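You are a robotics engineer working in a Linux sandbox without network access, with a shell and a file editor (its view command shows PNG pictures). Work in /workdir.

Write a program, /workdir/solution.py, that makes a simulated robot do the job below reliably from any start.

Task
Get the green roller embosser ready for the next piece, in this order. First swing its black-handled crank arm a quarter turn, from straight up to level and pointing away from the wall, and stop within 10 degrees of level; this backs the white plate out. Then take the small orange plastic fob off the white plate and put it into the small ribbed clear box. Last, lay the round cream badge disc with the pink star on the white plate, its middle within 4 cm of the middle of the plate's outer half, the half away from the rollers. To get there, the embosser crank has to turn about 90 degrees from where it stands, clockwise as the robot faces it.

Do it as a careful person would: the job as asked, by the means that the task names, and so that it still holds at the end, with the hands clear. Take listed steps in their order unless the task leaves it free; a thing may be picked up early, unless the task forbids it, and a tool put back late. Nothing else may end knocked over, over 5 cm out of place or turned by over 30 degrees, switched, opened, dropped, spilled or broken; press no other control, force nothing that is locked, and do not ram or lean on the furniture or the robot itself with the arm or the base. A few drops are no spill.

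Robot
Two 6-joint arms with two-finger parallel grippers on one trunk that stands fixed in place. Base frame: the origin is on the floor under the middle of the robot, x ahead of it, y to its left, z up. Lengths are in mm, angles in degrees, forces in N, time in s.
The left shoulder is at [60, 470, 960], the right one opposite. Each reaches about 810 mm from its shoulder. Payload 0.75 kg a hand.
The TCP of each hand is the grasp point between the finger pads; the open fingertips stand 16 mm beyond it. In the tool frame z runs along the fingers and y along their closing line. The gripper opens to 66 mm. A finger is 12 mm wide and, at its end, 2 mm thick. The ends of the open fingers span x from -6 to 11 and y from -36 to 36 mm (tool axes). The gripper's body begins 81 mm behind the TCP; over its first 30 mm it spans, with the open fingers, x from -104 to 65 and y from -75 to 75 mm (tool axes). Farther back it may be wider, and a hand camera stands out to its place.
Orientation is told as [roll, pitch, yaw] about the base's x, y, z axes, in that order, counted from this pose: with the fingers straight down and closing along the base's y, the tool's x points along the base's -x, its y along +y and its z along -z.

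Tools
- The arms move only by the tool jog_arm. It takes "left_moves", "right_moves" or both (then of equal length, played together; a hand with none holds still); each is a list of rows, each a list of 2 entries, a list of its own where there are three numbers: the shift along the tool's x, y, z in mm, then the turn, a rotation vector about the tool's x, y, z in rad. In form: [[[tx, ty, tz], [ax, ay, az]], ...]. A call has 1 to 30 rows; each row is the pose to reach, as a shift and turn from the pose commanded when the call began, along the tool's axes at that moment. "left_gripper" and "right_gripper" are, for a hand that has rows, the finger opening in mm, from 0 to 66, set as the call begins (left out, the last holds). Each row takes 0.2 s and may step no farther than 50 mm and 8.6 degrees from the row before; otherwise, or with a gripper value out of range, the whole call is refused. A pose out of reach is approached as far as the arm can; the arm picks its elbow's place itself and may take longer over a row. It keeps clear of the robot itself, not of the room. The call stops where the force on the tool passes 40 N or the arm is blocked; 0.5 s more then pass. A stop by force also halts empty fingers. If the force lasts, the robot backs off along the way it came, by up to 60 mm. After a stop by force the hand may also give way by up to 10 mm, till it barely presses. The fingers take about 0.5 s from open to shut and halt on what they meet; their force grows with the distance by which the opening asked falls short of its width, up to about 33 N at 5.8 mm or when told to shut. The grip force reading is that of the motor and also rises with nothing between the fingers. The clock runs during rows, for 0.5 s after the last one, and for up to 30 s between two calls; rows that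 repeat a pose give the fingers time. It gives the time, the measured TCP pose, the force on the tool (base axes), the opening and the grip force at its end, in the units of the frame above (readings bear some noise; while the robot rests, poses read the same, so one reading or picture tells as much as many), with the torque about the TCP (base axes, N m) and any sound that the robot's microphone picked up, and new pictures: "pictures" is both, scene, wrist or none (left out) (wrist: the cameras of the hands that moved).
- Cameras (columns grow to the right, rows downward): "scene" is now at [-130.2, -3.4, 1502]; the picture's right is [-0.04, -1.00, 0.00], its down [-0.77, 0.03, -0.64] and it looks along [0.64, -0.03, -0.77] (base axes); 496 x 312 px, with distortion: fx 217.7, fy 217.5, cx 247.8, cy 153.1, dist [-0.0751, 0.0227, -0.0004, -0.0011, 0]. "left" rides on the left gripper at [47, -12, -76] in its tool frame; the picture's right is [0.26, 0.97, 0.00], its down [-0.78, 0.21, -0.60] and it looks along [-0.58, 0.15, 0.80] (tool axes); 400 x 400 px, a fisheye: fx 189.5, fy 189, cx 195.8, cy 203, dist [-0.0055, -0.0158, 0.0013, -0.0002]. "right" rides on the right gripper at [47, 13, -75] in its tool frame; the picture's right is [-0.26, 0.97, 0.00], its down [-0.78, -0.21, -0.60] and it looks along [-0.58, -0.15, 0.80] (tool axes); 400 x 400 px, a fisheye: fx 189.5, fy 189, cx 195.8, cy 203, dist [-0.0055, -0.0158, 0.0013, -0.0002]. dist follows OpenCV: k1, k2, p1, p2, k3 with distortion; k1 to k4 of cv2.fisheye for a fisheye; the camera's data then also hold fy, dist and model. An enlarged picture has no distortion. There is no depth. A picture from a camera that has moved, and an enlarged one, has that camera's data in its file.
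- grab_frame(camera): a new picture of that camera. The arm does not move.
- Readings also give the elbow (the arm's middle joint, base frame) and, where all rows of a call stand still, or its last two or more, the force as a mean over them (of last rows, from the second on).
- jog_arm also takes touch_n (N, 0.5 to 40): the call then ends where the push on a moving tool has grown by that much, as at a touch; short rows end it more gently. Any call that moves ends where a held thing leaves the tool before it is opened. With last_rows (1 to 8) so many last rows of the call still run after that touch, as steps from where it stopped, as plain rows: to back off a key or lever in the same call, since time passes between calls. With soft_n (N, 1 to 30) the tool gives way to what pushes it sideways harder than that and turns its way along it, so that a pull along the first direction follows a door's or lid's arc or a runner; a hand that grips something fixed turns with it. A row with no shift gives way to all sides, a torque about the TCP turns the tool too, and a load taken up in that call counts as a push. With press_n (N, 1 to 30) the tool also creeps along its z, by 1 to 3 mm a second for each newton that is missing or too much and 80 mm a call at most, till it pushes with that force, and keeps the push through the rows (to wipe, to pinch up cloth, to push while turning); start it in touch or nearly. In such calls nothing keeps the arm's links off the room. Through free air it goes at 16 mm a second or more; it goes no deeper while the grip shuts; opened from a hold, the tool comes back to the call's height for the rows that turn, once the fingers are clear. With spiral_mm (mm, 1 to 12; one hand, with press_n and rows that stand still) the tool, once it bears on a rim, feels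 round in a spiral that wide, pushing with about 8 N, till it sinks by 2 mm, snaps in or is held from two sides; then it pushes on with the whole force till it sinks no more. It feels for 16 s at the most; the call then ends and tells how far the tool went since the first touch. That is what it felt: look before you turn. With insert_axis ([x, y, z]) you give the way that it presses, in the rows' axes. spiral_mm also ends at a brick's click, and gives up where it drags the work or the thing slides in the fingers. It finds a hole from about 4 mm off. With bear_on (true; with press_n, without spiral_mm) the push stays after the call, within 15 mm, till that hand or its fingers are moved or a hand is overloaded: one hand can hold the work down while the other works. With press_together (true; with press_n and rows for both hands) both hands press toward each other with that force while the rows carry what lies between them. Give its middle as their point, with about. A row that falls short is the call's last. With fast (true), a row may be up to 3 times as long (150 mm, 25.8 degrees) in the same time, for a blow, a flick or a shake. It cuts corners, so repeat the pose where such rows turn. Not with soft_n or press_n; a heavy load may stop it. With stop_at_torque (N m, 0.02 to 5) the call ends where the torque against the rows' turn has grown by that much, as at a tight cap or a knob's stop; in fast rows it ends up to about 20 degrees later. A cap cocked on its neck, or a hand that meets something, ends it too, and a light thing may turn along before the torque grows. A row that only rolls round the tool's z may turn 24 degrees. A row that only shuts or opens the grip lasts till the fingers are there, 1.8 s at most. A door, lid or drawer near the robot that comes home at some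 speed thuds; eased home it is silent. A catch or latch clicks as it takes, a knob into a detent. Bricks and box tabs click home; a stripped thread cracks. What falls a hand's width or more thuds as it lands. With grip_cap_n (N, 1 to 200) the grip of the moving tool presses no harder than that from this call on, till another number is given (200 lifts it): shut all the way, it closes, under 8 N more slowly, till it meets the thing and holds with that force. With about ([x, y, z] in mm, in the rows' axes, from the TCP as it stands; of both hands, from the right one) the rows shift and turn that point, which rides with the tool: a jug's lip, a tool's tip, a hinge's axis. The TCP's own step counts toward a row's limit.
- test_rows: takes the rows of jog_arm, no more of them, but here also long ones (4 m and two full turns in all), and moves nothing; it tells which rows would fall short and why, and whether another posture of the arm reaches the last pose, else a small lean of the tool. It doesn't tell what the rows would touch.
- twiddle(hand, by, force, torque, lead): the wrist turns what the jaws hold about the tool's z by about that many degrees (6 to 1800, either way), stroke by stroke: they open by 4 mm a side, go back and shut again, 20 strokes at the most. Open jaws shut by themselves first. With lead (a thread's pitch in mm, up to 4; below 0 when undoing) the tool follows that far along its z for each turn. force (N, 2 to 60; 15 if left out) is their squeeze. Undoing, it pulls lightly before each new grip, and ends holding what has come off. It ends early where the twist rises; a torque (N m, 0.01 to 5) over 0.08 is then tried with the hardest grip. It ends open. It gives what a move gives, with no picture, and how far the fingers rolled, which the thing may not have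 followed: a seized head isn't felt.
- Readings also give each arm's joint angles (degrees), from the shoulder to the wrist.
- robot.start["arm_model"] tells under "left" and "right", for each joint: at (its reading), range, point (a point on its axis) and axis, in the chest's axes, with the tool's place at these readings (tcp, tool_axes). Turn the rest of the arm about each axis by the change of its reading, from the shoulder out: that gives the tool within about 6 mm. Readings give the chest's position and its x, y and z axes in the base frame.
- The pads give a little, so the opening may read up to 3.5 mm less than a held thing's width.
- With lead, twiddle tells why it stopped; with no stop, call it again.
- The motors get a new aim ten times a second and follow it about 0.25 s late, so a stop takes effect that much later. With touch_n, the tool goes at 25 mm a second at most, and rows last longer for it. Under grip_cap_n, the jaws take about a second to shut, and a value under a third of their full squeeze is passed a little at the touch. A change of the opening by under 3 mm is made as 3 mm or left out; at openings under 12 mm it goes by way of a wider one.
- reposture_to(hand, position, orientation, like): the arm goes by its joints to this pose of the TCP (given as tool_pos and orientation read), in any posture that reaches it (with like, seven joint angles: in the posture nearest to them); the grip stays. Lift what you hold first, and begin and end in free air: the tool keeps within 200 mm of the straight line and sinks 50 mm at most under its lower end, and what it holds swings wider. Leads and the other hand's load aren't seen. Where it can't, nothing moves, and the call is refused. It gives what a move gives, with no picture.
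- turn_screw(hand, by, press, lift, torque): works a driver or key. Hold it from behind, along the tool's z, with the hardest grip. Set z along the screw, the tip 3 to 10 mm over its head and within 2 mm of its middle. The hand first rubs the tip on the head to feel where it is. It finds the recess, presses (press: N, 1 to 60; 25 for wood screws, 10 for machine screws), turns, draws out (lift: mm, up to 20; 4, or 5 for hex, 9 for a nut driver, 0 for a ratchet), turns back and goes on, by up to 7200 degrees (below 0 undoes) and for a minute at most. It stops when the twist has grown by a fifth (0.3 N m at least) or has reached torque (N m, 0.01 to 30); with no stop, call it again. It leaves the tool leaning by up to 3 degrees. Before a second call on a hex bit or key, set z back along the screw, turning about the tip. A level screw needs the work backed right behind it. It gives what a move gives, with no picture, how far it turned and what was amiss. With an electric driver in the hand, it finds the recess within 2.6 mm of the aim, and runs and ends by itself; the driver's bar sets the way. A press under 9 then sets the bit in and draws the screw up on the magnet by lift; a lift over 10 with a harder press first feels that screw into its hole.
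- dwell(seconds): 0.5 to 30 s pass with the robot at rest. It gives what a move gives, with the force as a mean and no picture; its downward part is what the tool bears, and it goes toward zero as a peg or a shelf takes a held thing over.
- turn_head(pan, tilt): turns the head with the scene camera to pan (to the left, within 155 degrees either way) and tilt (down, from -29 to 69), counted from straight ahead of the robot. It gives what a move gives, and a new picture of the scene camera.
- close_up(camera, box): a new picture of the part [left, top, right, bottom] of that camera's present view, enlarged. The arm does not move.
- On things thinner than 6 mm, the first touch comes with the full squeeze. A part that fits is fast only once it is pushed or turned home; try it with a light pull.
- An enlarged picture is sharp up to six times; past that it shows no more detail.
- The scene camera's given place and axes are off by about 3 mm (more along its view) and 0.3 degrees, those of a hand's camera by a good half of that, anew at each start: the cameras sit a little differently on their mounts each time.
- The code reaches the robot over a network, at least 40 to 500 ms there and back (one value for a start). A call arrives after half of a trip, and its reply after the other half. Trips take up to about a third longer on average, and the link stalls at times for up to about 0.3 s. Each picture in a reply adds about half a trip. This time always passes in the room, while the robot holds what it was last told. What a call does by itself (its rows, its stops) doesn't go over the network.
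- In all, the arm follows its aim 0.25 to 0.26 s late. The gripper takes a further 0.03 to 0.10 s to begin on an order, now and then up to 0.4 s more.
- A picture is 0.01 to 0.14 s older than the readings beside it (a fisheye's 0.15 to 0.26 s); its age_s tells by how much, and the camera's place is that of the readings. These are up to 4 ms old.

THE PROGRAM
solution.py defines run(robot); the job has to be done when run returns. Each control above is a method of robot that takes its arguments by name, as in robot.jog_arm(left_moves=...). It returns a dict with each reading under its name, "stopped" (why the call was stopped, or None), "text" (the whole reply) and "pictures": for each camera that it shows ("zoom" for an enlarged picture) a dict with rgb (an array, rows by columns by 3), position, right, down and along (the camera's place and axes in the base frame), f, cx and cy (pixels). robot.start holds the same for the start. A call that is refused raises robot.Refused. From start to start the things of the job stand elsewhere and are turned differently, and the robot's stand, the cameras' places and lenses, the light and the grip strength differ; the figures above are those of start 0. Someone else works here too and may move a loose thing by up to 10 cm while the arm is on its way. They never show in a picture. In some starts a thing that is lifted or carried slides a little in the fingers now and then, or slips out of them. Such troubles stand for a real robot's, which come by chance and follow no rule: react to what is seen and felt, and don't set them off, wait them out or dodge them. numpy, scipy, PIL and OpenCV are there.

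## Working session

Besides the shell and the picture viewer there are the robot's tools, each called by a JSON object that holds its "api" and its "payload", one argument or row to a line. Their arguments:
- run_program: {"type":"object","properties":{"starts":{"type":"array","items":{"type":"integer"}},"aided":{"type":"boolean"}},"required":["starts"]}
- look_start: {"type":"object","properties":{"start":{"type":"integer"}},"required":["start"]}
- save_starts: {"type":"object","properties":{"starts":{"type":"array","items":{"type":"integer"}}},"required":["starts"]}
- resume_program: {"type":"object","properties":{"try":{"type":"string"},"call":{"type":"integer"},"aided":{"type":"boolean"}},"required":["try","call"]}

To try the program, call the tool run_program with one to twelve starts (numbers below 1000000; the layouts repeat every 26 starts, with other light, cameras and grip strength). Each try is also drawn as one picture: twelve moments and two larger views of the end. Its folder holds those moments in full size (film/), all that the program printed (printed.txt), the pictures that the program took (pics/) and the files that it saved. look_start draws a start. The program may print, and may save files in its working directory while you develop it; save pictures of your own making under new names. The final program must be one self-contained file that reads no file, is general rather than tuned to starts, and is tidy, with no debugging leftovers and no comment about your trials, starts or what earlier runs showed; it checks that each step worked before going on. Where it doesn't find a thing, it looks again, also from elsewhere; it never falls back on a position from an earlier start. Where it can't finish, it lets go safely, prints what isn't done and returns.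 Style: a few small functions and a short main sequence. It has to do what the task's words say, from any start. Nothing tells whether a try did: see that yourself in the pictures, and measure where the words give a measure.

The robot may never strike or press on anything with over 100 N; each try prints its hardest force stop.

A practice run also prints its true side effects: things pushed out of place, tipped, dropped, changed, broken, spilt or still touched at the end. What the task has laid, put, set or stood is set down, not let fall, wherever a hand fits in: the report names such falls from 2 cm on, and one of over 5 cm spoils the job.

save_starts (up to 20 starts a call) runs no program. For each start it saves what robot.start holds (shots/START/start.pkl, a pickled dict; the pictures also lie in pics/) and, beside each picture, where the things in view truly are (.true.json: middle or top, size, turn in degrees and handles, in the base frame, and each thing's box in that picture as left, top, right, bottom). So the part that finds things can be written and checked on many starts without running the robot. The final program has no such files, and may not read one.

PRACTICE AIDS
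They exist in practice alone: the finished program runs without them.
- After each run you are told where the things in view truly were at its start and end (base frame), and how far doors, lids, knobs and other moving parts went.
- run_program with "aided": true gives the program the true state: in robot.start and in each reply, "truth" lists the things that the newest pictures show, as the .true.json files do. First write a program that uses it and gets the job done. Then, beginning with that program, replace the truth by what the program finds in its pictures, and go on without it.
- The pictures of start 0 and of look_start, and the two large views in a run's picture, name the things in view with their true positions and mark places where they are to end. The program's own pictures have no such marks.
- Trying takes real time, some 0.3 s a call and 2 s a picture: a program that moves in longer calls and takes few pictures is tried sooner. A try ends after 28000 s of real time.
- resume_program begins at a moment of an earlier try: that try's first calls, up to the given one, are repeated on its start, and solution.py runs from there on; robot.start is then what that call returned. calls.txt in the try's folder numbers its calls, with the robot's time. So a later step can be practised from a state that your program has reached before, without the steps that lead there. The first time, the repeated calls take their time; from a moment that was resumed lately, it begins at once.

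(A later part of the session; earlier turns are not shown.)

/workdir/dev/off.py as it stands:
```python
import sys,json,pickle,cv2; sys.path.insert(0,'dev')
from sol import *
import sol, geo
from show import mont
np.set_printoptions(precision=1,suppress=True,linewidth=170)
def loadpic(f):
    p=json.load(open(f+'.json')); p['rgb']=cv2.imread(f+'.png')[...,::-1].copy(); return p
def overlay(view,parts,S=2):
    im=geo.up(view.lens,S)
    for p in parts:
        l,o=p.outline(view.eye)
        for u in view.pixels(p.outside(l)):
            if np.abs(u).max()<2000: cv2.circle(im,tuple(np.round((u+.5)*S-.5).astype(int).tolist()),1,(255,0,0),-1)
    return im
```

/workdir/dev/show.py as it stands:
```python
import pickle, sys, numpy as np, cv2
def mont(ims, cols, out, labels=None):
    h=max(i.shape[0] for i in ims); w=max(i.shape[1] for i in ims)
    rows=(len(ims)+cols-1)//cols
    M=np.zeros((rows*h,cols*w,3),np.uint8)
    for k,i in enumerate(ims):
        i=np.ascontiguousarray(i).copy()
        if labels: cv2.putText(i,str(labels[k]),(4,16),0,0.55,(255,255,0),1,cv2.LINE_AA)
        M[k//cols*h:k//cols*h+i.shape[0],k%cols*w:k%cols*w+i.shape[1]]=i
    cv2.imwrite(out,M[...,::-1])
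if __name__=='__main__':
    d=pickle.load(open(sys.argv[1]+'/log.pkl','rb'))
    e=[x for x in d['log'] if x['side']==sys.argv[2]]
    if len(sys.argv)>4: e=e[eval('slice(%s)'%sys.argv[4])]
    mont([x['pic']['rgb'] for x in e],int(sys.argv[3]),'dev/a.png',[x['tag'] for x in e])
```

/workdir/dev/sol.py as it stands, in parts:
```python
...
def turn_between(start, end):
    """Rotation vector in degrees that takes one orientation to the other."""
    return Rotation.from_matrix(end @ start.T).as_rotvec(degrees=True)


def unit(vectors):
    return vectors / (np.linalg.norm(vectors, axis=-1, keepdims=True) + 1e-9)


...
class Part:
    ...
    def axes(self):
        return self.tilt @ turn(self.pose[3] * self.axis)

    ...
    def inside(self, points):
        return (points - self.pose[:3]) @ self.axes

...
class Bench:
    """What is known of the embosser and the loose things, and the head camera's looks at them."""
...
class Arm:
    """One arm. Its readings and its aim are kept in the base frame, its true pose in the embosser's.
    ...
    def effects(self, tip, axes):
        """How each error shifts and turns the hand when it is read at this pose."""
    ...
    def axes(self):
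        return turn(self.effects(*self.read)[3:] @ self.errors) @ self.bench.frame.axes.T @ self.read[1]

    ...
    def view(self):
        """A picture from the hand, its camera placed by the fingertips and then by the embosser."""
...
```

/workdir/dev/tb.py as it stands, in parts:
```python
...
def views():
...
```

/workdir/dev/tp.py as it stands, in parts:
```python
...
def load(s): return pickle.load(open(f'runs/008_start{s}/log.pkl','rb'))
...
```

```bash
cd /workdir; cat > dev/conv.py <<'E'
import sys,pickle,glob,time,numpy as np
from off import *
rng=np.random.default_rng(int(sys.argv[1])); runs=sorted(glob.glob('runs/01[4-8]_*/views.pkl'))[int(sys.argv[1])::2]
class R:
    start={f'{s}_{k}':v for s in('left','right') for k,v in(('tool_pos',[300,0,1200]),('orientation',[0,0,0]),('width',66),('ft_force',[0,0,0]))}
    def grab_frame(s,camera): return {'pictures':{camera:s.pic}}
res=[]; nat=[]
_fit=sol.fit; last={}
def f2(*a,**k): last['r']=_fit(*a,**k); return last['r']
sol.fit=f2
for f in runs:
    for p in pickle.load(open(f,'rb')):
        pre=p['pre']
        if not pre or pre['sighted']: continue
        r=R(); b=sol.Bench(r); b.frame.pose=pre['frame']; b.located=True
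        for k,q in pre['poses'].items(): getattr(b,k).pose=q.copy()
        nat.append((np.linalg.norm(p['post'][0]),np.linalg.norm(turn_between(np.eye(3),p['post'][1]))))
        true_tip=b.frame.inside(pre['read'][0])+p['post'][0]; true_ax=p['post'][1]@b.frame.axes.T@pre['read'][1]
        for size in (0,6,6,9,9,12,12):
            a=sol.Arm(r,pre['side'],b); r.pic=p['pic']; a.read=pre['read']; a.width=pre['width']
            if size:
                E=a.effects(*a.read); want=np.r_[unit(rng.normal(size=3))*size*2.5,unit(rng.normal(size=3))*size]
                have=np.r_[p['post'][0],turn_between(np.eye(3),p['post'][1])]
                a.errors=np.r_[np.zeros(6),have-want]
            a.view(); sh=last['r'].shares
            res.append((size,np.linalg.norm(a.tip-true_tip),np.linalg.norm(turn_between(a.axes,true_ax)),sh[sol.BASE],sh[sol.HOUSING]))
res=np.array(res); print('natural errors max',np.max(nat,0),'median',np.median(nat,0),len(nat))
for s in (0,6,9,12):
    q=res[res[:,0]==s]; ok=(q[:,1]<8)&(q[:,2]<2)
    print(s,ok.sum(),'/',len(q),'good shares min',np.round(q[ok,3:].min(0)*100),'bad',np.round(q[~ok,1:]*[1,1,100,100]).astype(int).tolist()[:8])
E
python3 dev/conv.py 0 > dev/c1.txt & python3 dev/conv.py 1; wait; cat dev/c1.txt
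```

```text
natural errors max [20.9  7. ] median [8.5 3.7] 17
0 17 / 17 good shares min [45. 37.] bad []
6 20 / 34 good shares min [46. 37.] bad [[8, 2, 45, 38], [10, 2, 45, 38], [11, 2, 48, 38], [9, 2, 55, 39], [9, 2, 53, 40], [11, 2, 48, 35], [15, 3, 50, 32], [7, 2, 51, 58]]
9 11 / 34 good shares min [45. 34.] bad [[24, 5, 53, 41], [21, 4, 41, 33], [12, 2, 45, 36], [16, 4, 57, 37], [21, 5, 45, 24], [10, 2, 54, 48], [12, 3, 53, 37], [12, 2, 57, 39]]
12 9 / 34 good shares min [45. 38.] bad [[32, 9, 28, 29], [39, 8, 45, 17], [18, 4, 62, 39], [25, 5, 44, 34], [16, 3, 43, 34], [33, 8, 28, 31], [27, 9, 21, 32], [22, 5, 45, 36]]
natural errors max [15.1  5.6] median [9.6 3.6] 16
0 16 / 16 good shares min [49. 37.] bad []
6 12 / 32 good shares min [48. 32.] bad [[10, 2, 47, 45], [8, 2, 47, 37], [9, 2, 55, 36], [11, 2, 46, 40], [14, 3, 57, 24], [9, 2, 56, 41], [10, 2, 58, 51], [11, 2, 47, 39]]
9 8 / 32 good shares min [50. 37.] bad [[23, 5, 41, 25], [13, 3, 57, 40], [15, 3, 45, 35], [14, 3, 44, 36], [14, 3, 44, 36], [28, 6, 61, 30], [21, 4, 43, 21], [17, 4, 59, 39]]
12 4 / 32 good shares min [46. 47.] bad [[31, 6, 41, 30], [23, 6, 34, 16], [15, 3, 56, 42], [25, 6, 41, 30], [19, 4, 39, 26], [25, 5, 57, 19], [22, 8, 11, 0], [33, 7, 39, 35]]
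```

```bash
cd /workdir && cat dev/build.sh && wc -l dev/sol.py && sed -n 1,420p dev/sol.py
```

```text
#!/bin/sh
cd /workdir; if [ "$1" = clean ]; then cp dev/sol.py solution.py; else cat dev/sol.py dev/dbg.py > solution.py; fi
914 dev/sol.py
"""Turns the embosser's crank level, puts the fob into the box and lays the badge on the plate.

Lengths are in mm, angles in degrees. The work is planned in the embosser's frame: origin on the
bench under the rollers, x along them towards the crank, y against the plate's way out, z up.
The head camera finds that frame; the hand cameras tell where each hand truly is in it.
A hand's pose is the point between its fingertips ("tip") and the matrix of its tool axes.
"""
from collections import namedtuple
from itertools import product

import cv2
import numpy as np
from scipy import ndimage
from scipy.linalg import block_diag
from scipy.optimize import least_squares
from scipy.spatial import ConvexHull
from scipy.spatial.transform import Rotation

X, Y, Z = np.eye(3)
ORIGIN = np.zeros(3)
FIXED = (0, 0, 0, 0)

DOWN = np.diag([-1.0, 1.0, -1.0])   # tool axes with the fingers straight down
TIP = np.array([2.7, 0, 16])        # between the fingertips, from the TCP in tool axes
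WRIST = 216                         # from the tip back to the wrist's centre
LINK = 303                          # from the elbow to the shoulder, and to the wrist
REACH = 598                         # farthest the wrist is sent from the shoulder
OPEN = 66
SAG = 28                            # the soft arm may trail this far below its aim
SQUEEZE = 16                        # N, on the fob and the badge
PLAY = 4                            # how much wider the fingers open to let go in a narrow place
CLEARANCE = 8                       # under a carried thing
RIM, BOX_INSIDE = 50, 37            # the box's height, and how far from its middle the fingers may go
FEED = 0.306                        # the plate's travel for each degree of the crank
LEVEL = 90                          # the crank's goal, from straight up


class Trouble(Exception):
    """A step went wrong and has to be begun anew."""


# ---------------------------------------------------------------- geometry

def turn(vector):
    """Rotation matrix of a rotation vector in degrees."""
    return Rotation.from_rotvec(vector, degrees=True).as_matrix()


def turn_between(start, end):
    """Rotation vector in degrees that takes one orientation to the other."""
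    return Rotation.from_matrix(end @ start.T).as_rotvec(degrees=True)


def unit(vectors):
    return vectors / (np.linalg.norm(vectors, axis=-1, keepdims=True) + 1e-9)


def apart(a, b):
    """Level distance of two points."""
    return np.hypot(a[0] - b[0], a[1] - b[1])


def grid(reach, step):
    """Level offsets that fill a square."""
    line = np.arange(-reach, reach + 0.1, step)
    return np.array([(x, y, 0) for x in line for y in line])


def between(start, end, step):
    """Poses after start up to end, at most step and 8 degrees apart."""
    shift, twist = end[0] - start[0], turn_between(start[1], end[1])
    count = int(max(np.linalg.norm(shift) / step, np.linalg.norm(twist) / 8)) + 1
    return [(start[0] + shift * k / count, turn(twist * k / count) @ start[1]) for k in range(1, count + 1)]


def posture(heading, lean):
    """Tool axes of a hand that faces heading, with its fingertips leaning that way."""
    return turn(heading * Z) @ turn(-lean * Y) @ DOWN


def block(hx, hy, radius, bottom, top, bevel=0.2):
    """Corners of a bevelled block with a rounded outline."""
    angles = np.radians(np.arange(7.5, 360, 15))
    c, s = np.cos(angles), np.sin(angles)
    levels = (bevel, bottom), (0, bottom + bevel), (0, top - bevel), (bevel, top)
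    rings = [(inset, max(radius - inset, 0.1), z) for inset, z in levels]
    return np.vstack([np.c_[np.sign(c) * (hx - inset - r) + r * c, np.sign(s) * (hy - inset - r) + r * s, z + 0 * c]
                      for inset, r, z in rings])


def finger_points(width, side, lengths):
    """Points on a finger at these lengths from its end, from the tip in tool axes."""
    return np.array([(x, side * (width / 2 + y), -s) for s in lengths
                     for x in (-5.5 - 0.28 * s - 0.25 * np.clip(s - 16, 0, 25), 0, 5.5 + 0.28 * s)
                     for y in (0.13 * s, 1.5 + 0.46 * min(s, 60))])


def hand_points(width):
    """Points on the fingers and a little outside the gripper's cross-shaped body, from the tip in tool axes."""
    body = [(x, y, z) for x in np.linspace(-112, 70, 13) for y in np.linspace(-81, 81, 13) for z in (-92, -127)
            if min(abs(x), abs(y)) < 42]
    return np.vstack([finger_points(width, side, range(0, 90, 3)) for side in (-1, 1)] + [body])


class Part:
    """A convex shape of one colour. Its pose is x, y, z and an angle about its axis."""

    def __init__(self, name, corners, colour, pose=FIXED, axis=Z):
        self.name, self.corners, self.colour, self.axis = name, corners, colour, axis
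        self.pose, self.tilt, self.seen = np.array(pose, float), np.eye(3), False

    @property
    def low(self):
        return self.corners.min(0)

    @property
    def high(self):
        return self.corners.max(0)

    @property
    def axes(self):
        return self.tilt @ turn(self.pose[3] * self.axis)

    def outside(self, local):
        return local @ self.axes.T + self.pose[:3]

    def inside(self, points):
        return (points - self.pose[:3]) @ self.axes

    def covers(self, points, margin=0):
        """Which points lie over or under the part."""
        local = self.inside(points)
        return ((local > self.low - margin) & (local < self.high + margin))[..., :2].all(-1)

    def hides(self, points, eye):
        """Which points the part, unmoved, hides from eye."""
        way = eye - points + 1e-9
        near, far = (self.low - points) / way, (self.high - points) / way
        return np.maximum(np.minimum(near, far).max(1), 0) < np.minimum(np.maximum(near, far).min(1), 1)

    def outline(self, eye):
        """Points on the silhouette seen from eye and their outward normals, in the part's axes."""
        eye = self.inside(eye)
        rays = self.corners - eye
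        ahead = unit(np.clip(eye, self.low, self.high) - eye)
        across = np.linalg.svd(ahead[None])[2][1:]
        ring = self.corners[ConvexHull(rays @ across.T / (rays @ ahead)[:, None]).vertices]
        edges = np.roll(ring, -1, 0) - ring
        lengths = np.linalg.norm(edges, axis=1)
        ends = np.cumsum(lengths)
        along = np.arange(0.1, ends[-1], min(ends[-1] / 60, 8))
        k = np.searchsorted(ends, along)
        points = ring[k] + edges[k] * (1 - (ends[k] - along) / lengths[k])[:, None]
        normals = unit(np.cross(edges[k], points - eye))
        return points, normals * np.sign(np.sum(normals * (points - self.corners.mean(0)), 1))[:, None]


class Thing(Part):
    """A loose part. It has a shape for each side that it can rest on, the usual one first,
    looks different at these angles, and may bear a telling colour."""

    def __init__(self, name, shapes, colour, angles, mark=None):
        super().__init__(name, shapes[0], colour)
        self.shapes, self.angles, self.mark = shapes, angles, mark


BASE = Part("base", np.vstack([block(89.3, 209.5, 5.5, 3, 16.3), block(80, 200, 1, 3, 20)[-24::6]]), "green")
HOUSING = Part("housing", block(88.5, 43, 5, 15, 156.5, 6), "green")
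FINGERS = [Part("finger", finger_points(OPEN, side, (0, 16)), "black") for side in (-1, 1)]
TILTS = turn([ORIGIN] + [angle * axis for angle in range(5, 60, 5) for axis in (X, Y, -X, -Y)])


# ---------------------------------------------------------------- pictures

def colours(rgb):
    """One image for each colour of interest; NaN where the black robot is in the way."""
    image = cv2.GaussianBlur(np.asarray(rgb, np.float32), (0, 0), 0.7)
    unclipped = image[image.max(2) < 250]
    level = unclipped.sum(1)
    image /= np.median(unclipped[level >= np.percentile(level, 72)], axis=0) + 1
    r, g, b = image.transpose(2, 0, 1)
    total = r + g + b + 0.15
    green, pink = 300 * (g - r) / total, 300 * (r + b - 2 * g) / total
    tinted = ndimage.binary_dilation((green > 14) | (pink > 35) | (r - b > 0.12 * total), iterations=2)
    smoky = 3 * cv2.GaussianBlur(np.clip(pink, -10, 15), (0, 0), 1) - 90 * np.log(total)
    found = {"green": green, "white": -green, "pink": pink, "cream": 120 * (r + g - 1.2 * b),
             "orange": np.maximum(300 * (r - b) / total - np.abs(pink), 0), "smoky": np.where(tinted, np.nan, smoky)}
    robot = ndimage.binary_dilation(ndimage.binary_opening((image.max(2) < 0.3) & (green < 10)), iterations=2)
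    found = {name: np.where(robot, np.nan, value) for name, value in found.items()}
    return {**found, "black": -40 * np.minimum(total, 2)}


class View:
    """A picture with its camera's place and axes."""

    def __init__(self, picture):
        self.lens, self.colours = picture, colours(picture["rgb"])
        self.eye = np.array(picture["position"], float)
        self.axes = np.array([picture["right"], picture["down"], picture["along"]], float)

    def move(self, start, end, rotation):
        """Turns the camera about start and carries that point to end."""
        self.eye, self.axes = end + rotation @ (self.eye - start), self.axes @ rotation.T
        return self

    def pixels(self, points):
        x, y, z = np.moveaxis((points - self.eye) @ self.axes.T, -1, 0)
        model, k = self.lens.get("model"), self.lens.get("dist")
        if model == "fisheye":
            angle = np.arctan2(np.hypot(x, y), z)
            square = np.minimum(angle, 1.2) ** 2
            scale = angle * (1 + k[0] * square + k[1] * square**2) / (np.hypot(x, y) + 1e-9)
        else:
            scale = 1 / np.maximum(z, 1e-3)
            if model:
                square = (x * x + y * y) * scale**2
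                scale = scale * (1 + k[0] * square + k[1] * square**2)
        f = self.lens["f"]
        return np.stack([x * scale * f + self.lens["cx"], y * scale * self.lens.get("fy", f) + self.lens["cy"]], -1)

    def value(self, colour, pixels):
        return ndimage.map_coordinates(self.colours[colour], [pixels[..., 1], pixels[..., 0]], order=1, cval=np.nan)

    def shows(self, part, shifts=ORIGIN[None]):
        """For each shift of the part, how clearly its colour ends at its outline, from -1 to 1."""
        local, outward = part.outline(self.eye)
        inner, outer = (self.value(part.colour, self.pixels(part.outside(local + d * outward) + shifts[:, None]))
                        for d in (-3, 3))
        return np.nan_to_num((inner - outer) / np.hypot(inner - outer, 12)).mean(1)

    def edges(self, part, span):
        """Matches a part's outline with the steepest fall of its colour within span pixels."""
        local, outward = part.outline(self.eye)
        points = part.outside(local)
        start = self.pixels(points)
        normals = unit(self.pixels(part.outside(local + 0.3 * outward)) - start)
        steps = np.arange(-span - 1.5, span + 1.6, 0.5)
        values = self.value(part.colour, start[:, None] + normals[:, None] * steps[:, None])
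        fall = np.nan_to_num(values[:, :-4] - values[:, 4:])
        k = fall[:, 1:-1].argmax(1) + 1
        before, peak, after = (fall[np.arange(len(k)), k + d] for d in (-1, 0, 1))
        found = (peak > 6) & (np.minimum(before, after) > 0) & (peak >= np.maximum(before, after))
        if part not in (HOUSING, *FINGERS):
            found &= ~HOUSING.hides(points, self.eye)
        offset = steps[k + 2] + 0.25 * (before - after) / np.minimum(before - 2 * peak + after, -1e-6)
        return local[found], (start + normals * offset[:, None])[found], normals[found], len(local)


Fit = namedtuple("Fit", "change covariance shares")


def fit(view, parts, spans, pivot=ORIGIN, camera_doubt=np.zeros((6, 0))):
    """Moves the camera (about pivot) and the parts till their outlines lie on the picture's edges.

    parts maps each part to the doubt in its pose; the columns of camera_doubt are the shifts and
    turns that the camera may be off by. Returns the camera's change, the covariance that is left
    of it, and for each part the share of its outline that was matched.
    """
    part_doubt = np.diag(np.concatenate(list(parts.values())))
    doubt = block_diag(camera_doubt, part_doubt[:, part_doubt.any(0)])
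    guess, eye, axes = np.concatenate([np.zeros(6), *(part.pose for part in parts)]), view.eye, view.axes

    def apply(step):
        state = guess + doubt @ step
        view.eye, view.axes = eye, axes
        view.move(pivot, pivot + state[:3], turn(state[3:6]))
        for part, pose in zip(parts, state[6:].reshape(-1, 4)):
            part.pose = pose
        return state[:6]

    def misses(part):
        local, seen, normals, _ = matches[part]
        return np.sum((view.pixels(part.outside(local)) - seen) * normals, 1)

    def cost(step, scale):
        apply(step)
        miss = np.concatenate([misses(part) for part in parts]) / scale
        return np.r_[miss / np.sqrt(1 + miss**2) / 2, step]

    step = np.zeros(doubt.shape[1])
    for span in spans:
        matches = {part: view.edges(part, span) for part in parts}
        result = least_squares(cost, step, args=(span / 2,), max_nfev=8)
        step = result.x
        change = apply(step)
    covariance = doubt[:6] @ np.linalg.solve(result.jac.T @ result.jac, doubt[:6].T)
    return Fit(change, covariance, {part: np.sum(np.abs(misses(part)) < 1.5) / matches[part][3] for part in parts})


def scan(view, part, entry, values):
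    """Sets one entry of a part's pose to the value at which it shows best; returns how well."""
    def score(value):
        part.pose[entry] = value
        return view.shows(part)[0]
    return score(max(values, key=score))


def green_patch(view):
    """Pixels of the largest green patch."""
    labels, _ = ndimage.label(ndimage.binary_opening(view.colours["green"] > 18))
    sizes = np.bincount(labels.ravel(), minlength=2)[1:]
    return np.argwhere(labels == 1 + sizes.argmax())[:, ::-1]


# ---------------------------------------------------------------- the bench

class Bench:
    """What is known of the embosser and the loose things, and the head camera's looks at them."""

    def __init__(self, robot):
        self.robot = robot
        self.frame = Part("embosser", np.vstack([BASE.corners, HOUSING.corners]), "green")
        self.plate = Part("plate", block(68, 85, 1, 21, 31), "white")
        self.handle = Part("crank handle", block(10, 10, 10, 25, 98, 1)[:, [2, 0, 1]] + 75 * Z, "black", (90, 0, 125, 0), X)
        lying, on_side = block(14.2, 20.5, 5, 0, 7.5, 2), block(4, 20.5, 3, 0, 28.4, 3)
        self.fob = Thing("fob", [lying, on_side, block(4, 14.2, 3, 0, 41, 3)], "orange", range(0, 180, 15), "orange")
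        self.box = Thing("box", [block(42.3, 42.3, 8, 0, 47.5)], "smoky", range(-30, 60, 15))
        self.badge = Thing("badge", [block(27.7, 27.7, 27.7, 0, 4)], "cream", [0], "pink")
        self.movables = self.handle, self.fob, self.box, self.badge
        self.wide, self.located = None, False

    def floor(self, points):
        """Height of the bench, the embosser's base or its plate at these points."""
        return np.max([part.covers(points) * part.high[2] for part in (BASE, self.plate)], axis=0)

    def lowest(self, tip, points, margin=0, into_box=False):
        """The lowest height of a hand's tip at which points round it clear all that stands here."""
        points = points + tip * (1, 1, 0)
        x, y, z = points.T
        tops = [part.covers(points, margin) * part.high[2] for part in (BASE, HOUSING, self.plate)]
        _, out, up = self.handle.outside(75 * Z)
        crank = (np.abs(x - 140) < 52 + margin) & (np.abs(y - out / 2) < abs(out) / 2 + 12 + margin)
        hollow = into_box & (np.abs(self.box.inside(points))[:, :2] < BOX_INSIDE).all(1)
        box = self.box.seen & self.box.covers(points, margin + 3) & ~hollow
        return np.max(np.max([*tops, crank * (max(up, 125) + 12), box * RIM], axis=0) - z)

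    def rests(self, thing, angle, places):
        """Groups places by the tilt that a thing takes there: over an edge it tips till it lies lowest."""
        rim = thing.corners[thing.corners[:, 2] == 0][::2] @ turn(angle * Z).T
        tips = thing is not self.box and np.ptp(self.floor(places[:, None] + rim)) > 0
        tilts, sole = (TILTS, np.vstack([rim * k / 8 for k in range(9)])) if tips else (TILTS[:1], ORIGIN[None])
        points = places[:, None] + (sole @ tilts.transpose(0, 2, 1))[:, None]
        heights = (self.floor(points) - points[..., 2]).max(2)
        taken = heights.argmin(0)
        return [(tilts[k], (places + heights[k, :, None] * Z)[taken == k]) for k in np.unique(taken)]

    def marked(self, view, thing, spot):
        """Whether the thing's telling colour, if it has one, shows round a spot."""
        places = spot + grid(24, 4)
        tops = (places + (self.floor(places) + 6)[:, None] * Z)[:, None] + grid(4, 8)
        return not thing.mark or (view.value(thing.mark, view.pixels(tops)).mean(1) > 25).any()

    def search(self, view, thing, centre, reach, enough):
        """Rests a thing where it shows best within reach of centre, if it shows well enough there."""
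        spots = [spot for spot in np.r_[centre[:2], 0] + grid(32 * (reach // 32), 32) if self.marked(view, thing, spot)]
        best, state = enough, (thing.corners, thing.pose, thing.tilt)
        for shape in thing.shapes:
            thing.corners = shape
            for spot, angle in product(spots, thing.angles):
                for tilt, places in self.rests(thing, angle, spot + grid(14, 4)):
                    thing.pose, thing.tilt = np.r_[spot, angle], tilt
                    scores = view.shows(thing, places - spot) - thing.seen * apart(spot, centre) / 1000
                    if scores.max() > best:
                        best, state = scores.max(), (shape, np.r_[places[scores.argmax()], angle], tilt)
            if best > 0.85:
                break
        thing.corners, thing.pose, thing.tilt = state
        return best > enough and self.refine(view, thing) > 0

    @staticmethod
    def refine(view, thing):
        """Fits a thing's place and angle to its outline; returns how well it shows."""
        fit(view, {thing: (10, 10, 0, 20)}, (5, 3, 2))
        return view.shows(thing)[0]

    def find(self, view, thing):
        """Tells whether a thing is there. One that has just been seen is followed unless it shows much better otherwise."""
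        if not thing.seen:
            return self.search(view, thing, self.plate.pose, 330, 0.52)
        score = self.refine(view, thing)
        return (score > 0.8 or self.search(view, thing, thing.pose, 0, max(score + 0.2, 0.55)) or score > 0.5
                or self.search(view, thing, thing.pose, 130, max(score + 0.1, 0.25)) or score > 0.3)

    def face(self, point):
        """Turns the head to a point of the base frame."""
        x, y, z = point - self.wide.eye
        pan, tilt = np.degrees([np.arctan2(y, x), np.arctan2(-z, np.hypot(x, y))])
        self.turn_head(pan, np.clip(tilt, -29, 69))

    def turn_head(self, pan, tilt):
        self.wide = View(self.robot.turn_head(pan=float(pan), tilt=float(tilt))["pictures"]["scene"])

    def close_up(self):
        """An enlarged view of the embosser and the bench round it, with its camera fitted to them."""
        room = self.wide.pixels(self.frame.outside(np.vstack([block(235, 325, 50, 0, 50) + (35, -95, 0), (200, 0, 225)])))
        size = self.wide.colours["green"].shape[::-1]
        box = np.r_[np.clip(room.min(0), 0, size), np.clip(room.max(0), 0, size)]
        view = View(self.robot.close_up(camera="scene", box=[int(v) for v in box])["pictures"]["zoom"])
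        view.move(self.frame.pose[:3], ORIGIN, self.frame.axes.T)
        doubt = np.diag([2, 2, 2, 0.1, 0.1, 0.2] if self.located else [40, 40, 40, 0.4, 0.4, 6])
        return view, fit(view, {BASE: FIXED, HOUSING: FIXED}, (12, 8, 4, 2, 2), ORIGIN, doubt)

    def place_frame(self):
        """Places the frame roughly, from how far the green patch reaches in each direction."""
        view, patch = self.wide, green_patch(self.wide)
        if len(patch) < 400:
            return False
        angles = np.radians(np.arange(0, 360, 10))
        ways = np.array([np.cos(angles), np.sin(angles)])
        extent = (patch @ ways).max(0) + 2

        def miss(pose):
            self.frame.pose = pose
            return (view.pixels(self.frame.outside(self.frame.corners)) @ ways).max(0) - extent

        ray = np.r_[(patch.mean(0) - (view.lens["cx"], view.lens["cy"])) / view.lens["f"], 1] @ view.axes
        self.frame.pose = least_squares(miss, np.r_[view.eye + 800 * unit(ray), 0], loss="soft_l1").x
        return True

    def find_embosser(self):
```

```bash
cd /workdir && sed -n 420,1000p dev/sol.py
```

```text
    def find_embosser(self):
        for pan, tilt in (10, 48), (40, 45), (-30, 45), (10, 25), (80, 40), (-70, 40):
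            self.turn_head(pan, tilt)
            if self.place_frame():
                self.face(self.frame.outside(np.array([0, -90, 30])))
                if self.place_frame():
                    _, (change, _, shares) = self.close_up()
                    self.frame.pose[3] -= change[5]
                    self.frame.pose[:3] = self.frame.outside(-change[:3])
                    self.located = shares[BASE] > 0.45
                    if self.located:
                        return
        raise Trouble("the embosser is not to be seen")

    def find_crank(self, view):
        """Measures the crank and then the plate, which once known can only have moved with it."""
        before = self.handle.pose[3]
        if scan(view, self.handle, 3, range(-45, 180, 2)) < 0.3:
            self.handle.pose[3] = before
            return False
        moved = self.plate.pose[1] - FEED * (self.handle.pose[3] - before)
        scan(view, self.plate, 1, moved + np.arange(-6, 7, 2) if self.plate.seen else range(-130, 0, 2))
        fit(view, {self.handle: (0, 0, 0, 5), self.plate: (0, 5, 0, 0)}, (4, 2))
        self.plate.seen = True
        return True

    def examine(self, view):
        """Measures in a view whatever has not been seen yet."""
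        self.handle.seen = self.handle.seen or self.find_crank(view)
        for thing in self.fob, self.box, self.badge:
            thing.seen = thing.seen or self.find(view, thing)

    def survey(self):
        """Measures everything anew with the head camera."""
        if not self.located:
            self.find_embosser()
        for part in self.movables:
            part.seen = False
        self.examine(self.close_up()[0])


# ---------------------------------------------------------------- the arms

class Arm:
    """One arm. Its readings and its aim are kept in the base frame, its true pose in the embosser's.

    The true pose differs from the readings by twelve errors, which each picture helps to estimate:
    an offset of each joint, and a shift and turn of the whole hand.
    """

    def __init__(self, robot, side, bench):
        self.robot, self.side, self.bench = robot, side, bench
        self.mirror = np.array([1, 1 if side == "left" else -1, 1])
        self.shoulder = self.mirror * (60, 470, 960)
        self.errors, self.covariance = np.zeros(12), np.diag(np.repeat([1.5, 3, 6, 0.5], 3) ** 2)
        self.mount_errors, self.held = [], None
        self.sighted = self.resting = False
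        self.note(robot.start)
        self.aim = self.read

    def note(self, reply):
        axes = Rotation.from_euler("xyz", reply[self.side + "_orientation"], degrees=True).as_matrix() @ DOWN
        self.read = np.array(reply[self.side + "_tool_pos"]) + axes @ TIP, axes
        self.width, self.borne = reply[self.side + "_width"], reply[self.side + "_ft_force"][2]

    def effects(self, tip, axes):
        """How each error shifts and turns the hand when it is read at this pose."""
        reach = self.stretch(tip, axes)
        across, wrist = unit(np.cross(Z, reach)), self.shoulder + reach
        elbow = self.shoulder + reach / 2 + np.sqrt(max(LINK**2 - reach @ reach / 4, 0)) * np.cross(unit(reach), across)
        forearm = unit(wrist - elbow)
        centres = np.array([self.shoulder, self.shoulder, elbow, wrist, wrist, wrist])
        joints = np.array([Z, across, across, forearm, unit(np.cross(forearm, axes[:, 2])), axes[:, 2]])
        to_frame = self.bench.frame.axes
        return np.r_[np.c_[np.radians(np.cross(joints, tip - centres)) @ to_frame, joints @ to_frame], np.eye(6)].T

    @property
    def tip(self):
        return self.bench.frame.inside(self.read[0]) + self.effects(*self.read)[:3] @ self.errors

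    @property
    def axes(self):
        return turn(self.effects(*self.read)[3:] @ self.errors) @ self.bench.frame.axes.T @ self.read[1]

    def as_read(self, tip, axes):
        """What the readings will be when the hand is truly at this pose."""
        frame, error = self.bench.frame, np.zeros(6)
        for _ in range(4):
            read = frame.outside(tip - error[:3]), frame.axes @ turn(-error[3:]) @ axes
            error = self.effects(*read) @ self.errors
        return read

    def doubt_more(self, amount):
        self.covariance = self.covariance + np.diag(amount * np.repeat([0, 0, 1, 0.25], 3)) ** 2

    def stretch(self, tip, axes):
        """From the shoulder to the wrist, for a pose of the base frame."""
        return tip - WRIST * axes[:, 2] - self.shoulder

    def within_reach(self, tip, axes):
        """The pose, drawn level towards the shoulder if it is too far."""
        x, y, z = self.stretch(tip, axes)
        excess = np.hypot(x, y) - np.sqrt(max(REACH**2 - z**2, 0))
        return tip - max(excess, 0) * unit(np.array([x, y, 0])), axes

    def send(self, aims, step=40, grip=None, **options):
        """Moves the aim through poses of the base frame and lets the arm settle."""
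        poses = [self.aim]
        for aim in aims:
            poses += between(poses[-1], self.within_reach(*aim), step)
        poses = poses[1:] + poses[-1:] * 2
        self.resting = False
        if grip is not None:
            options[self.side + "_gripper"] = float(grip)
        for first in range(0, len(poses), 30):
            (tip, axes), chunk = self.aim, poses[first:first + 30]
            rows = [[((p - r @ TIP - tip) @ axes + TIP).tolist(), (np.radians(turn_between(axes, r)) @ axes).tolist()]
                    for p, r in chunk]
            reply = self.robot.jog_arm(**{self.side + "_moves": rows}, **options)
            self.note(reply)
            stopped = reply["stopped"] or np.linalg.norm(self.read[0] - chunk[-1][0]) > 2 * SAG
            self.aim = self.read if stopped else chunk[-1]
            if self.held and (self.width < 0.7 * self.held.width or "left the tool" in (reply["stopped"] or "")):
                name = self.held.thing.name
                self.release(self.held.width + PLAY)
                raise Trouble(f"the {name} slipped out")
            if stopped:
                raise Trouble(f"the {self.side} arm was stopped: {reply['stopped']}")

    def go(self, tip, axes, step=40):
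        self.send([self.as_read(tip, axes)], step)

    def nudge(self, tip, axes=None, step=10):
        """Moves the aim by what the true pose lacks, which makes up for the joints' friction."""
        goal = self.as_read(tip, self.axes if axes is None else axes)
        self.send([(self.aim[0] + goal[0] - self.read[0], goal[1] @ self.read[1].T @ self.aim[1])], step)

    def grip(self, opening, force=200):
        """Moves the fingers, with the arm aimed where it stands so that it does not creep meanwhile."""
        self.send([(self.read[0] + SAG / 4 * Z, self.read[1])] * 4, grip=opening, grip_cap_n=force)

    def travel(self, tip, axes, opening=OPEN):
        """Goes to a pose by a way that passes over everything on the bench."""
        shape = hand_points(OPEN)
        way = [(self.tip, self.axes)] + between((self.tip, self.axes), (tip, axes), 25)
        clear = [self.bench.lowest(p, shape @ r.T, 15) + SAG + 8 for p, r in way]
        heights = ndimage.maximum_filter1d(clear, 3)
        way = [(np.r_[p[:2], max(p[2], height)], r) for (p, r), height in zip(way, heights)]
        self.send([self.as_read(*pose) for pose in way + [(tip, axes)]], grip=opening)
        self.doubt_more(2)

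    def glide(self, tip, axes):
        """Carries the held thing to over tip, step by step, no higher than the way asks for."""
        way = [(self.tip, self.axes)] + between((self.tip, self.axes), (tip, axes), 30)
        shapes = (hand_points(self.width), 0), (self.held.points, 12)
        height = CLEARANCE + max(self.bench.lowest(p, shape @ r.T, margin) for p, r in way for shape, margin in shapes)
        for _ in range(5):
            if self.tip[2] < height - 2:
                self.nudge(np.r_[way[0][0][:2], height])
        for p, r in way[1:]:
            self.nudge(np.r_[p[:2], height], r, step=16)
        self.doubt_more(1)

    def lower(self, tip):
        """Brings the hand down to tip, or till it rests lightly on something; returns what it lacks."""
        for _ in range(12):
            before = self.tip[2]
            drop = min(before - tip[2], max(before - tip[2] - 3, 2))
            if drop < 0.6:
                break
            self.nudge(np.r_[tip[:2], before - drop], step=5)
            if before - self.tip[2] < 0.7 * drop and self.borne > 9.5:
                break
        return self.tip[2] - tip[2]

    def release(self, opening):
        """Opens the fingers and takes the hand up."""
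        self.held = None
        self.grip(min(opening, OPEN))
        self.go(self.tip + (45 + SAG) * Z, self.axes, step=12)

    def rest(self):
        """Takes the empty hand up beside the head, out of the head camera's way, and opens it."""
        if self.resting:
            return
        frame, place = self.bench.frame, self.mirror * (280, 380, 1145)
        if self.bench.located:
            self.travel(frame.inside(place), frame.axes.T @ DOWN)
        self.send([(place, DOWN)], grip=OPEN)
        self.resting = True

    def view(self):
        """A picture from the hand, its camera placed by the fingertips and then by the embosser."""
        view = View(self.robot.grab_frame(camera=self.side)["pictures"][self.side])
        view.move(self.read[0], ORIGIN, self.read[1].T)
        eye = view.eye
        if self.width > OPEN - 1:
            change, _, shares = fit(view, dict.fromkeys(FINGERS, FIXED), (8, 4, 2), ORIGIN, 4 * np.eye(6, 3))
            if min(shares.values()) > 0.5:
                self.mount_errors.append(change[:3])
        view.eye = eye + np.median(self.mount_errors or [ORIGIN], axis=0)
        view.move(ORIGIN, self.tip, self.axes)
        self.align(view, {}, (12, 8, 4, 2) if self.sighted else (32, 24, 16, 12, 8, 4, 2))
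        self.sighted = True
        return view

    def align(self, view, parts, spans):
        """Corrects the arm's errors from the outlines of the embosser and these parts."""
        self.doubt_more(0.5)
        parts = {BASE: FIXED, HOUSING: FIXED, self.bench.plate: (0, 0.7, 0, 0), **parts}
        effects = self.effects(*self.read)
        before = effects @ self.covariance @ effects.T
        change, after, _ = fit(view, parts, spans, self.tip, np.linalg.cholesky(before))
        gain = self.covariance @ effects.T @ np.linalg.inv(before)
        self.errors = self.errors + gain @ change
        self.covariance = self.covariance - gain @ (before - after) @ gain.T

    def look(self, target):
        """Measures the hand's own pose and its target; the clear box shows better to the head camera."""
        view, bench = self.view(), self.bench
        if target is bench.handle:
            if scan(view, target, 3, target.pose[3] + np.arange(-30, 31, 2)) < 0.3:
                raise Trouble("the hand camera does not see the crank handle")
            self.align(view, {target: (0, 0, 0, 6)}, (6, 4, 2))
        elif target is bench.box:
            if not bench.find(bench.close_up()[0], target):
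                raise Trouble("the head camera does not see the box")
        elif target is not bench.plate:
            if not bench.find(view, target):
                raise Trouble(f"the hand camera does not see the {target.name}")
            self.align(view, {target: (12, 12, 0, 12)}, (10, 7, 4, 2))


# ---------------------------------------------------------------- choosing postures

Choice = namedtuple("Choice", "cost tip axes opening")
Hold = namedtuple("Hold", "thing width points up grasp")


def choices(arm, point, angle, opening, slack, offsets=(0,), into_box=False):
    """Postures, in steps from this angle, that bring a hand down to at most slack over point.

    The hand may stand ahead of the point by any of the offsets.
    """
    shape, found = np.vstack([hand_points(opening), *([arm.held.points] if arm.held else [])]), []
    x, y, _ = point - arm.bench.frame.inside(arm.shoulder)
    for heading, lean in product(angle + np.arange(0, 360, 15), range(-40, 50, 5)):
        swivel = abs((heading - np.degrees(np.arctan2(y, x)) + 180) % 360 - 180)
        if swivel > 100:
            continue
        axes = posture(heading, lean)
        tips = point + np.outer(offsets, turn(heading * Z)[:, 0])
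        gaps = [arm.bench.lowest(tip, shape @ axes.T, into_box=into_box) - point[2] for tip in tips]
        gap, tip = min(gaps), tips[np.argmin(gaps)] + max(min(gaps), -3) * Z
        if gap < slack and (stretch := np.linalg.norm(arm.stretch(*arm.as_read(tip + 40 * Z, axes)))) < REACH - 6:
            strain = (max(stretch - 555, 0) / 15) ** 2
            found.append(Choice(strain + abs(lean) / 8 + swivel / 60 + gap / 2, tip, axes, opening))
    return found


def grasps(arm, thing):
    """Ways to take a thing. The best close where it is narrow, along its face, from wide open;
    where room is short the fingers open less and may stand off its middle."""
    body, up, half, found = thing.outside(thing.corners), thing.tilt[:, 2], min(thing.high[:2]), []
    for opening in (o for o in (OPEN, 52, 40, 22) if o > 2 * half + 8):
        offsets, surcharge = ((0,), 0) if opening == OPEN else ((0, -half / 2, half / 2), 8)
        for c in choices(arm, thing.pose[:3], thing.pose[3], opening, thing.high[2] / 2 + 1, offsets):
            width = np.ptp(body @ c.axes[:, 1])
            if opening > width + 8:
                found.append(c._replace(cost=c.cost + width + 60 * abs(up @ c.axes[:, 1]) + surcharge))
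    return found


def badge_goal(bench):
    """On the plate's outer half, as far from the housing as leaves the whole badge on the plate."""
    return bench.plate.outside(np.array([0, bench.plate.low[1] + 35, bench.plate.high[2]]))


def releases(arm, thing):
    bench = arm.bench
    if thing is bench.badge:
        return choices(arm, badge_goal(bench), 0, OPEN, 15)
    width = (arm.width if arm.held else 2 * thing.shapes[0][:, 0].max()) + PLAY
    return choices(arm, bench.box.pose[:3] + 17 * Z, bench.box.pose[3], width, 27, (-3, 3, 9, 15), into_box=True)


def cheapest(options, surcharge):
    costs = [c.cost + surcharge(c) for c in options]
    return options[np.argmin(costs)]._replace(cost=min(costs)) if options else None


def best_release(options, up):
    """The release that suits a thing whose top faces up in tool axes: it is to come down level."""
    return cheapest(options, lambda c: 12 * np.arccos(min(c.axes[2] @ up, 1)))


def best_grasp(arm, thing):
    """The grasp that is cheapest together with the release after it."""
    ends, up = releases(arm, thing), thing.tilt[:, 2]
    options = grasps(arm, thing) if ends else []
    return cheapest(options, lambda c: best_release(ends, up @ c.axes).cost)


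# ---------------------------------------------------------------- the steps

def home_in(arm, target, choose, heights, tolerance):
    """Comes down over a target by stages, looking at each and following if it has been moved."""
    for _ in range(6):
        planned, choice = target.pose[:3].copy(), choose()
        if choice is None:
            raise Trouble(f"the {target.name} is out of reach")
        if arm.held:
            arm.glide(choice.tip, choice.axes)
        else:
            arm.travel(choice.tip + 70 * Z, choice.axes, choice.opening)
        for stage, height in enumerate([*heights, *heights[-1:] * 5], -len(heights)):
            arm.look(target)
            if apart(target.pose, planned) > 10 or abs(target.pose[2] - planned[2]) > 3:
                break
            tip = choice.tip + target.pose[:3] - planned
            if stage >= 0 and apart(arm.tip, tip) < tolerance + 0.3 * stage:
                return choice._replace(tip=tip)
            arm.nudge(tip + height * Z, choice.axes if stage < 0 else None)
    raise Trouble(f"the hand cannot get over the {target.name}")


def land(arm, tip, gap):
    """Lowers the hand on to the bench, but stops short of the plate, which would slide under it."""
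    on_plate = arm.bench.plate.covers(tip)
    return arm.lower(tip + (gap if on_plate else -1.5) * Z) < 8


def pick(arm, thing):
    choice = home_in(arm, thing, lambda: best_grasp(arm, thing), (35, 16), 1.5)
    place = thing.pose.copy()
    landed = land(arm, choice.tip, thing.high[2] / 3)
    arm.look(thing)
    if not landed or apart(thing.pose, place) > 7:
        arm.release(choice.opening)
        raise Trouble(f"the fingers are not round the {thing.name}")
    arm.grip(0, SQUEEZE)
    if not 2 * thing.high[0] - 5 < arm.width < 2 * thing.high[1] + 5:
        arm.release(choice.opening)
        raise Trouble(f"the fingers missed the {thing.name}")
    points = (thing.outside(thing.corners) - arm.tip) @ arm.axes
    arm.held = Hold(thing, arm.width, points, thing.tilt[:, 2] @ choice.axes, choice)


def lay_down(arm, choice):
    land(arm, choice.tip, 3)
    arm.release(choice.opening)


def lower_into_box(arm, choice):
    """Lets go near the box's floor, opening so little that the fingers cannot wedge between its walls."""
    if arm.lower(choice.tip) > 12:
        raise Trouble("the hand does not get into the box")
    arm.release(arm.width + PLAY)


def put_back(arm):
    """Returns what the hand holds to where it was taken from."""
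    grasp = arm.held.grasp
    arm.glide(grasp.tip, grasp.axes)
    lay_down(arm, grasp)


def overview(arm):
    """Looks down on the bench from high over the plate's end, on the arm's own side."""
    arm.travel(np.array([-40, -190, 250]) + arm.mirror * (0, 70, 0), posture(-arm.mirror[1] * 40, 10))
    return arm.view()


def carry(arms, thing, target, heights, set_down):
    """Takes a thing to its target with the arm that suits best."""
    if not thing.seen:
        raise Trouble(f"the {thing.name} is not to be seen")
    plans = [(plan.cost, arm) for arm in arms if (plan := best_grasp(arm, thing))]
    if not plans:
        raise Trouble(f"no arm can take the {thing.name} to the {target.name}")
    _, arm = min(plans, key=lambda plan: plan[0])
    if not arm.sighted:
        overview(arm)
    pick(arm, thing)
    set_down(arm, home_in(arm, target, lambda: best_release(releases(arm, thing), arm.held.up), heights, 3))


def take_handle(arm, axes):
    handle = arm.bench.handle

    def place(back):
        return handle.outside(np.array([62, 0, 75])) + (9 - back) * axes[:, 2]

    arm.travel(place(80), axes)
    for back in 45, 22, 0:
        arm.look(handle)
        arm.nudge(place(back), axes)
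    arm.nudge(place(0))
    arm.grip(0)
    if not 13 < arm.width < 28:
        raise Trouble("the fingers missed the crank handle")


def swing_handle(arm, sweep):
    """Rolls the hand with the handle along its arc, then makes up what the camera shows to lack."""
    bench, pivot = arm.bench, arm.bench.handle.pose[:3]
    arc = [(pivot + r @ (arm.tip - pivot), r @ arm.axes) for r in turn(np.linspace(0, sweep, 12)[:, None] * X)]
    arm.send([arm.as_read(*pose) for pose in arc])
    bench.handle.pose[3] += sweep
    bench.plate.pose[1] -= FEED * sweep
    end = arc[-1][0]
    onward = unit(np.cross(X, end - pivot))
    for _ in range(3):
        arm.view()
        lack = (end - arm.tip) @ onward
        if abs(lack) < 3:
            break
        arm.nudge(arm.tip + lack * onward)


def turn_crank(arms, bench):
    """Brings the crank level in strokes of up to 45 degrees, which keep the wrist in easy reach."""
    if not bench.handle.seen:
        raise Trouble("the crank is not to be seen")
    arm = min(arms, key=lambda arm: apart(arm.shoulder, bench.frame.pose))
    if not arm.sighted:
        overview(arm)
    for _ in range(4):
        lack = LEVEL - bench.handle.pose[3]
        if abs(lack) < 4:
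            break
        try:
            take_handle(arm, turn((10 - np.clip(lack, 10, 45)) * X) @ posture(0, 25))
            swing_handle(arm, np.clip(LEVEL - bench.handle.pose[3], -45, 47))
        finally:
            arm.send([arm.read], grip=OPEN)
            arm.go(arm.tip + (SAG + 35) * Z - 25 * arm.axes[:, 2], arm.axes, step=20)
        arm.look(bench.handle)


def move_fob(arms, bench):
    if not bench.box.seen:
        raise Trouble("the box is not to be seen")
    carry(arms, bench.fob, bench.box, [15], lower_into_box)


def move_badge(arms, bench):
    carry(arms, bench.badge, bench.plate, [9], lay_down)


def crank_is_level(bench):
    return bench.handle.seen and abs(bench.handle.pose[3] - LEVEL) < 7


def fob_is_in_box(bench):
    return bench.fob.seen and bench.box.seen and bench.box.covers(bench.fob.pose[:3])


def badge_is_on_plate(bench):
    return bench.badge.seen and apart(bench.badge.pose, badge_goal(bench) + 8 * Y) < 25


Step = namedtuple("Step", "name done do")
STEPS = [Step("turn the crank level", crank_is_level, turn_crank),
         Step("put the fob into the box", fob_is_in_box, move_fob),
         Step("lay the badge on the plate", badge_is_on_plate, move_badge)]


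def take_stock(arms, bench):
    """Empties the hands, takes them away and looks at everything; returns the steps that are left."""
    for arm in arms:
        if arm.held:
            put_back(arm)
        arm.rest()
    bench.survey()
    for arm in arms:
        if not all(part.seen for part in bench.movables):
            bench.examine(overview(arm))
            arm.rest()
    return [step for step in STEPS if not step.done(bench)]


def run(robot):
    bench = Bench(robot)
    arms = [Arm(robot, side, bench) for side in ("left", "right")]
    left = STEPS
    for rounds_left in reversed(range(12)):
        try:
            left = take_stock(arms, bench)
            if not left or not rounds_left:
                break
            left[0].do(arms, bench)
        except (Trouble, robot.Refused) as trouble:
            print("Trouble:", trouble)
    print("Not done: " + "; ".join(step.name for step in left) if left else "All done.")
```

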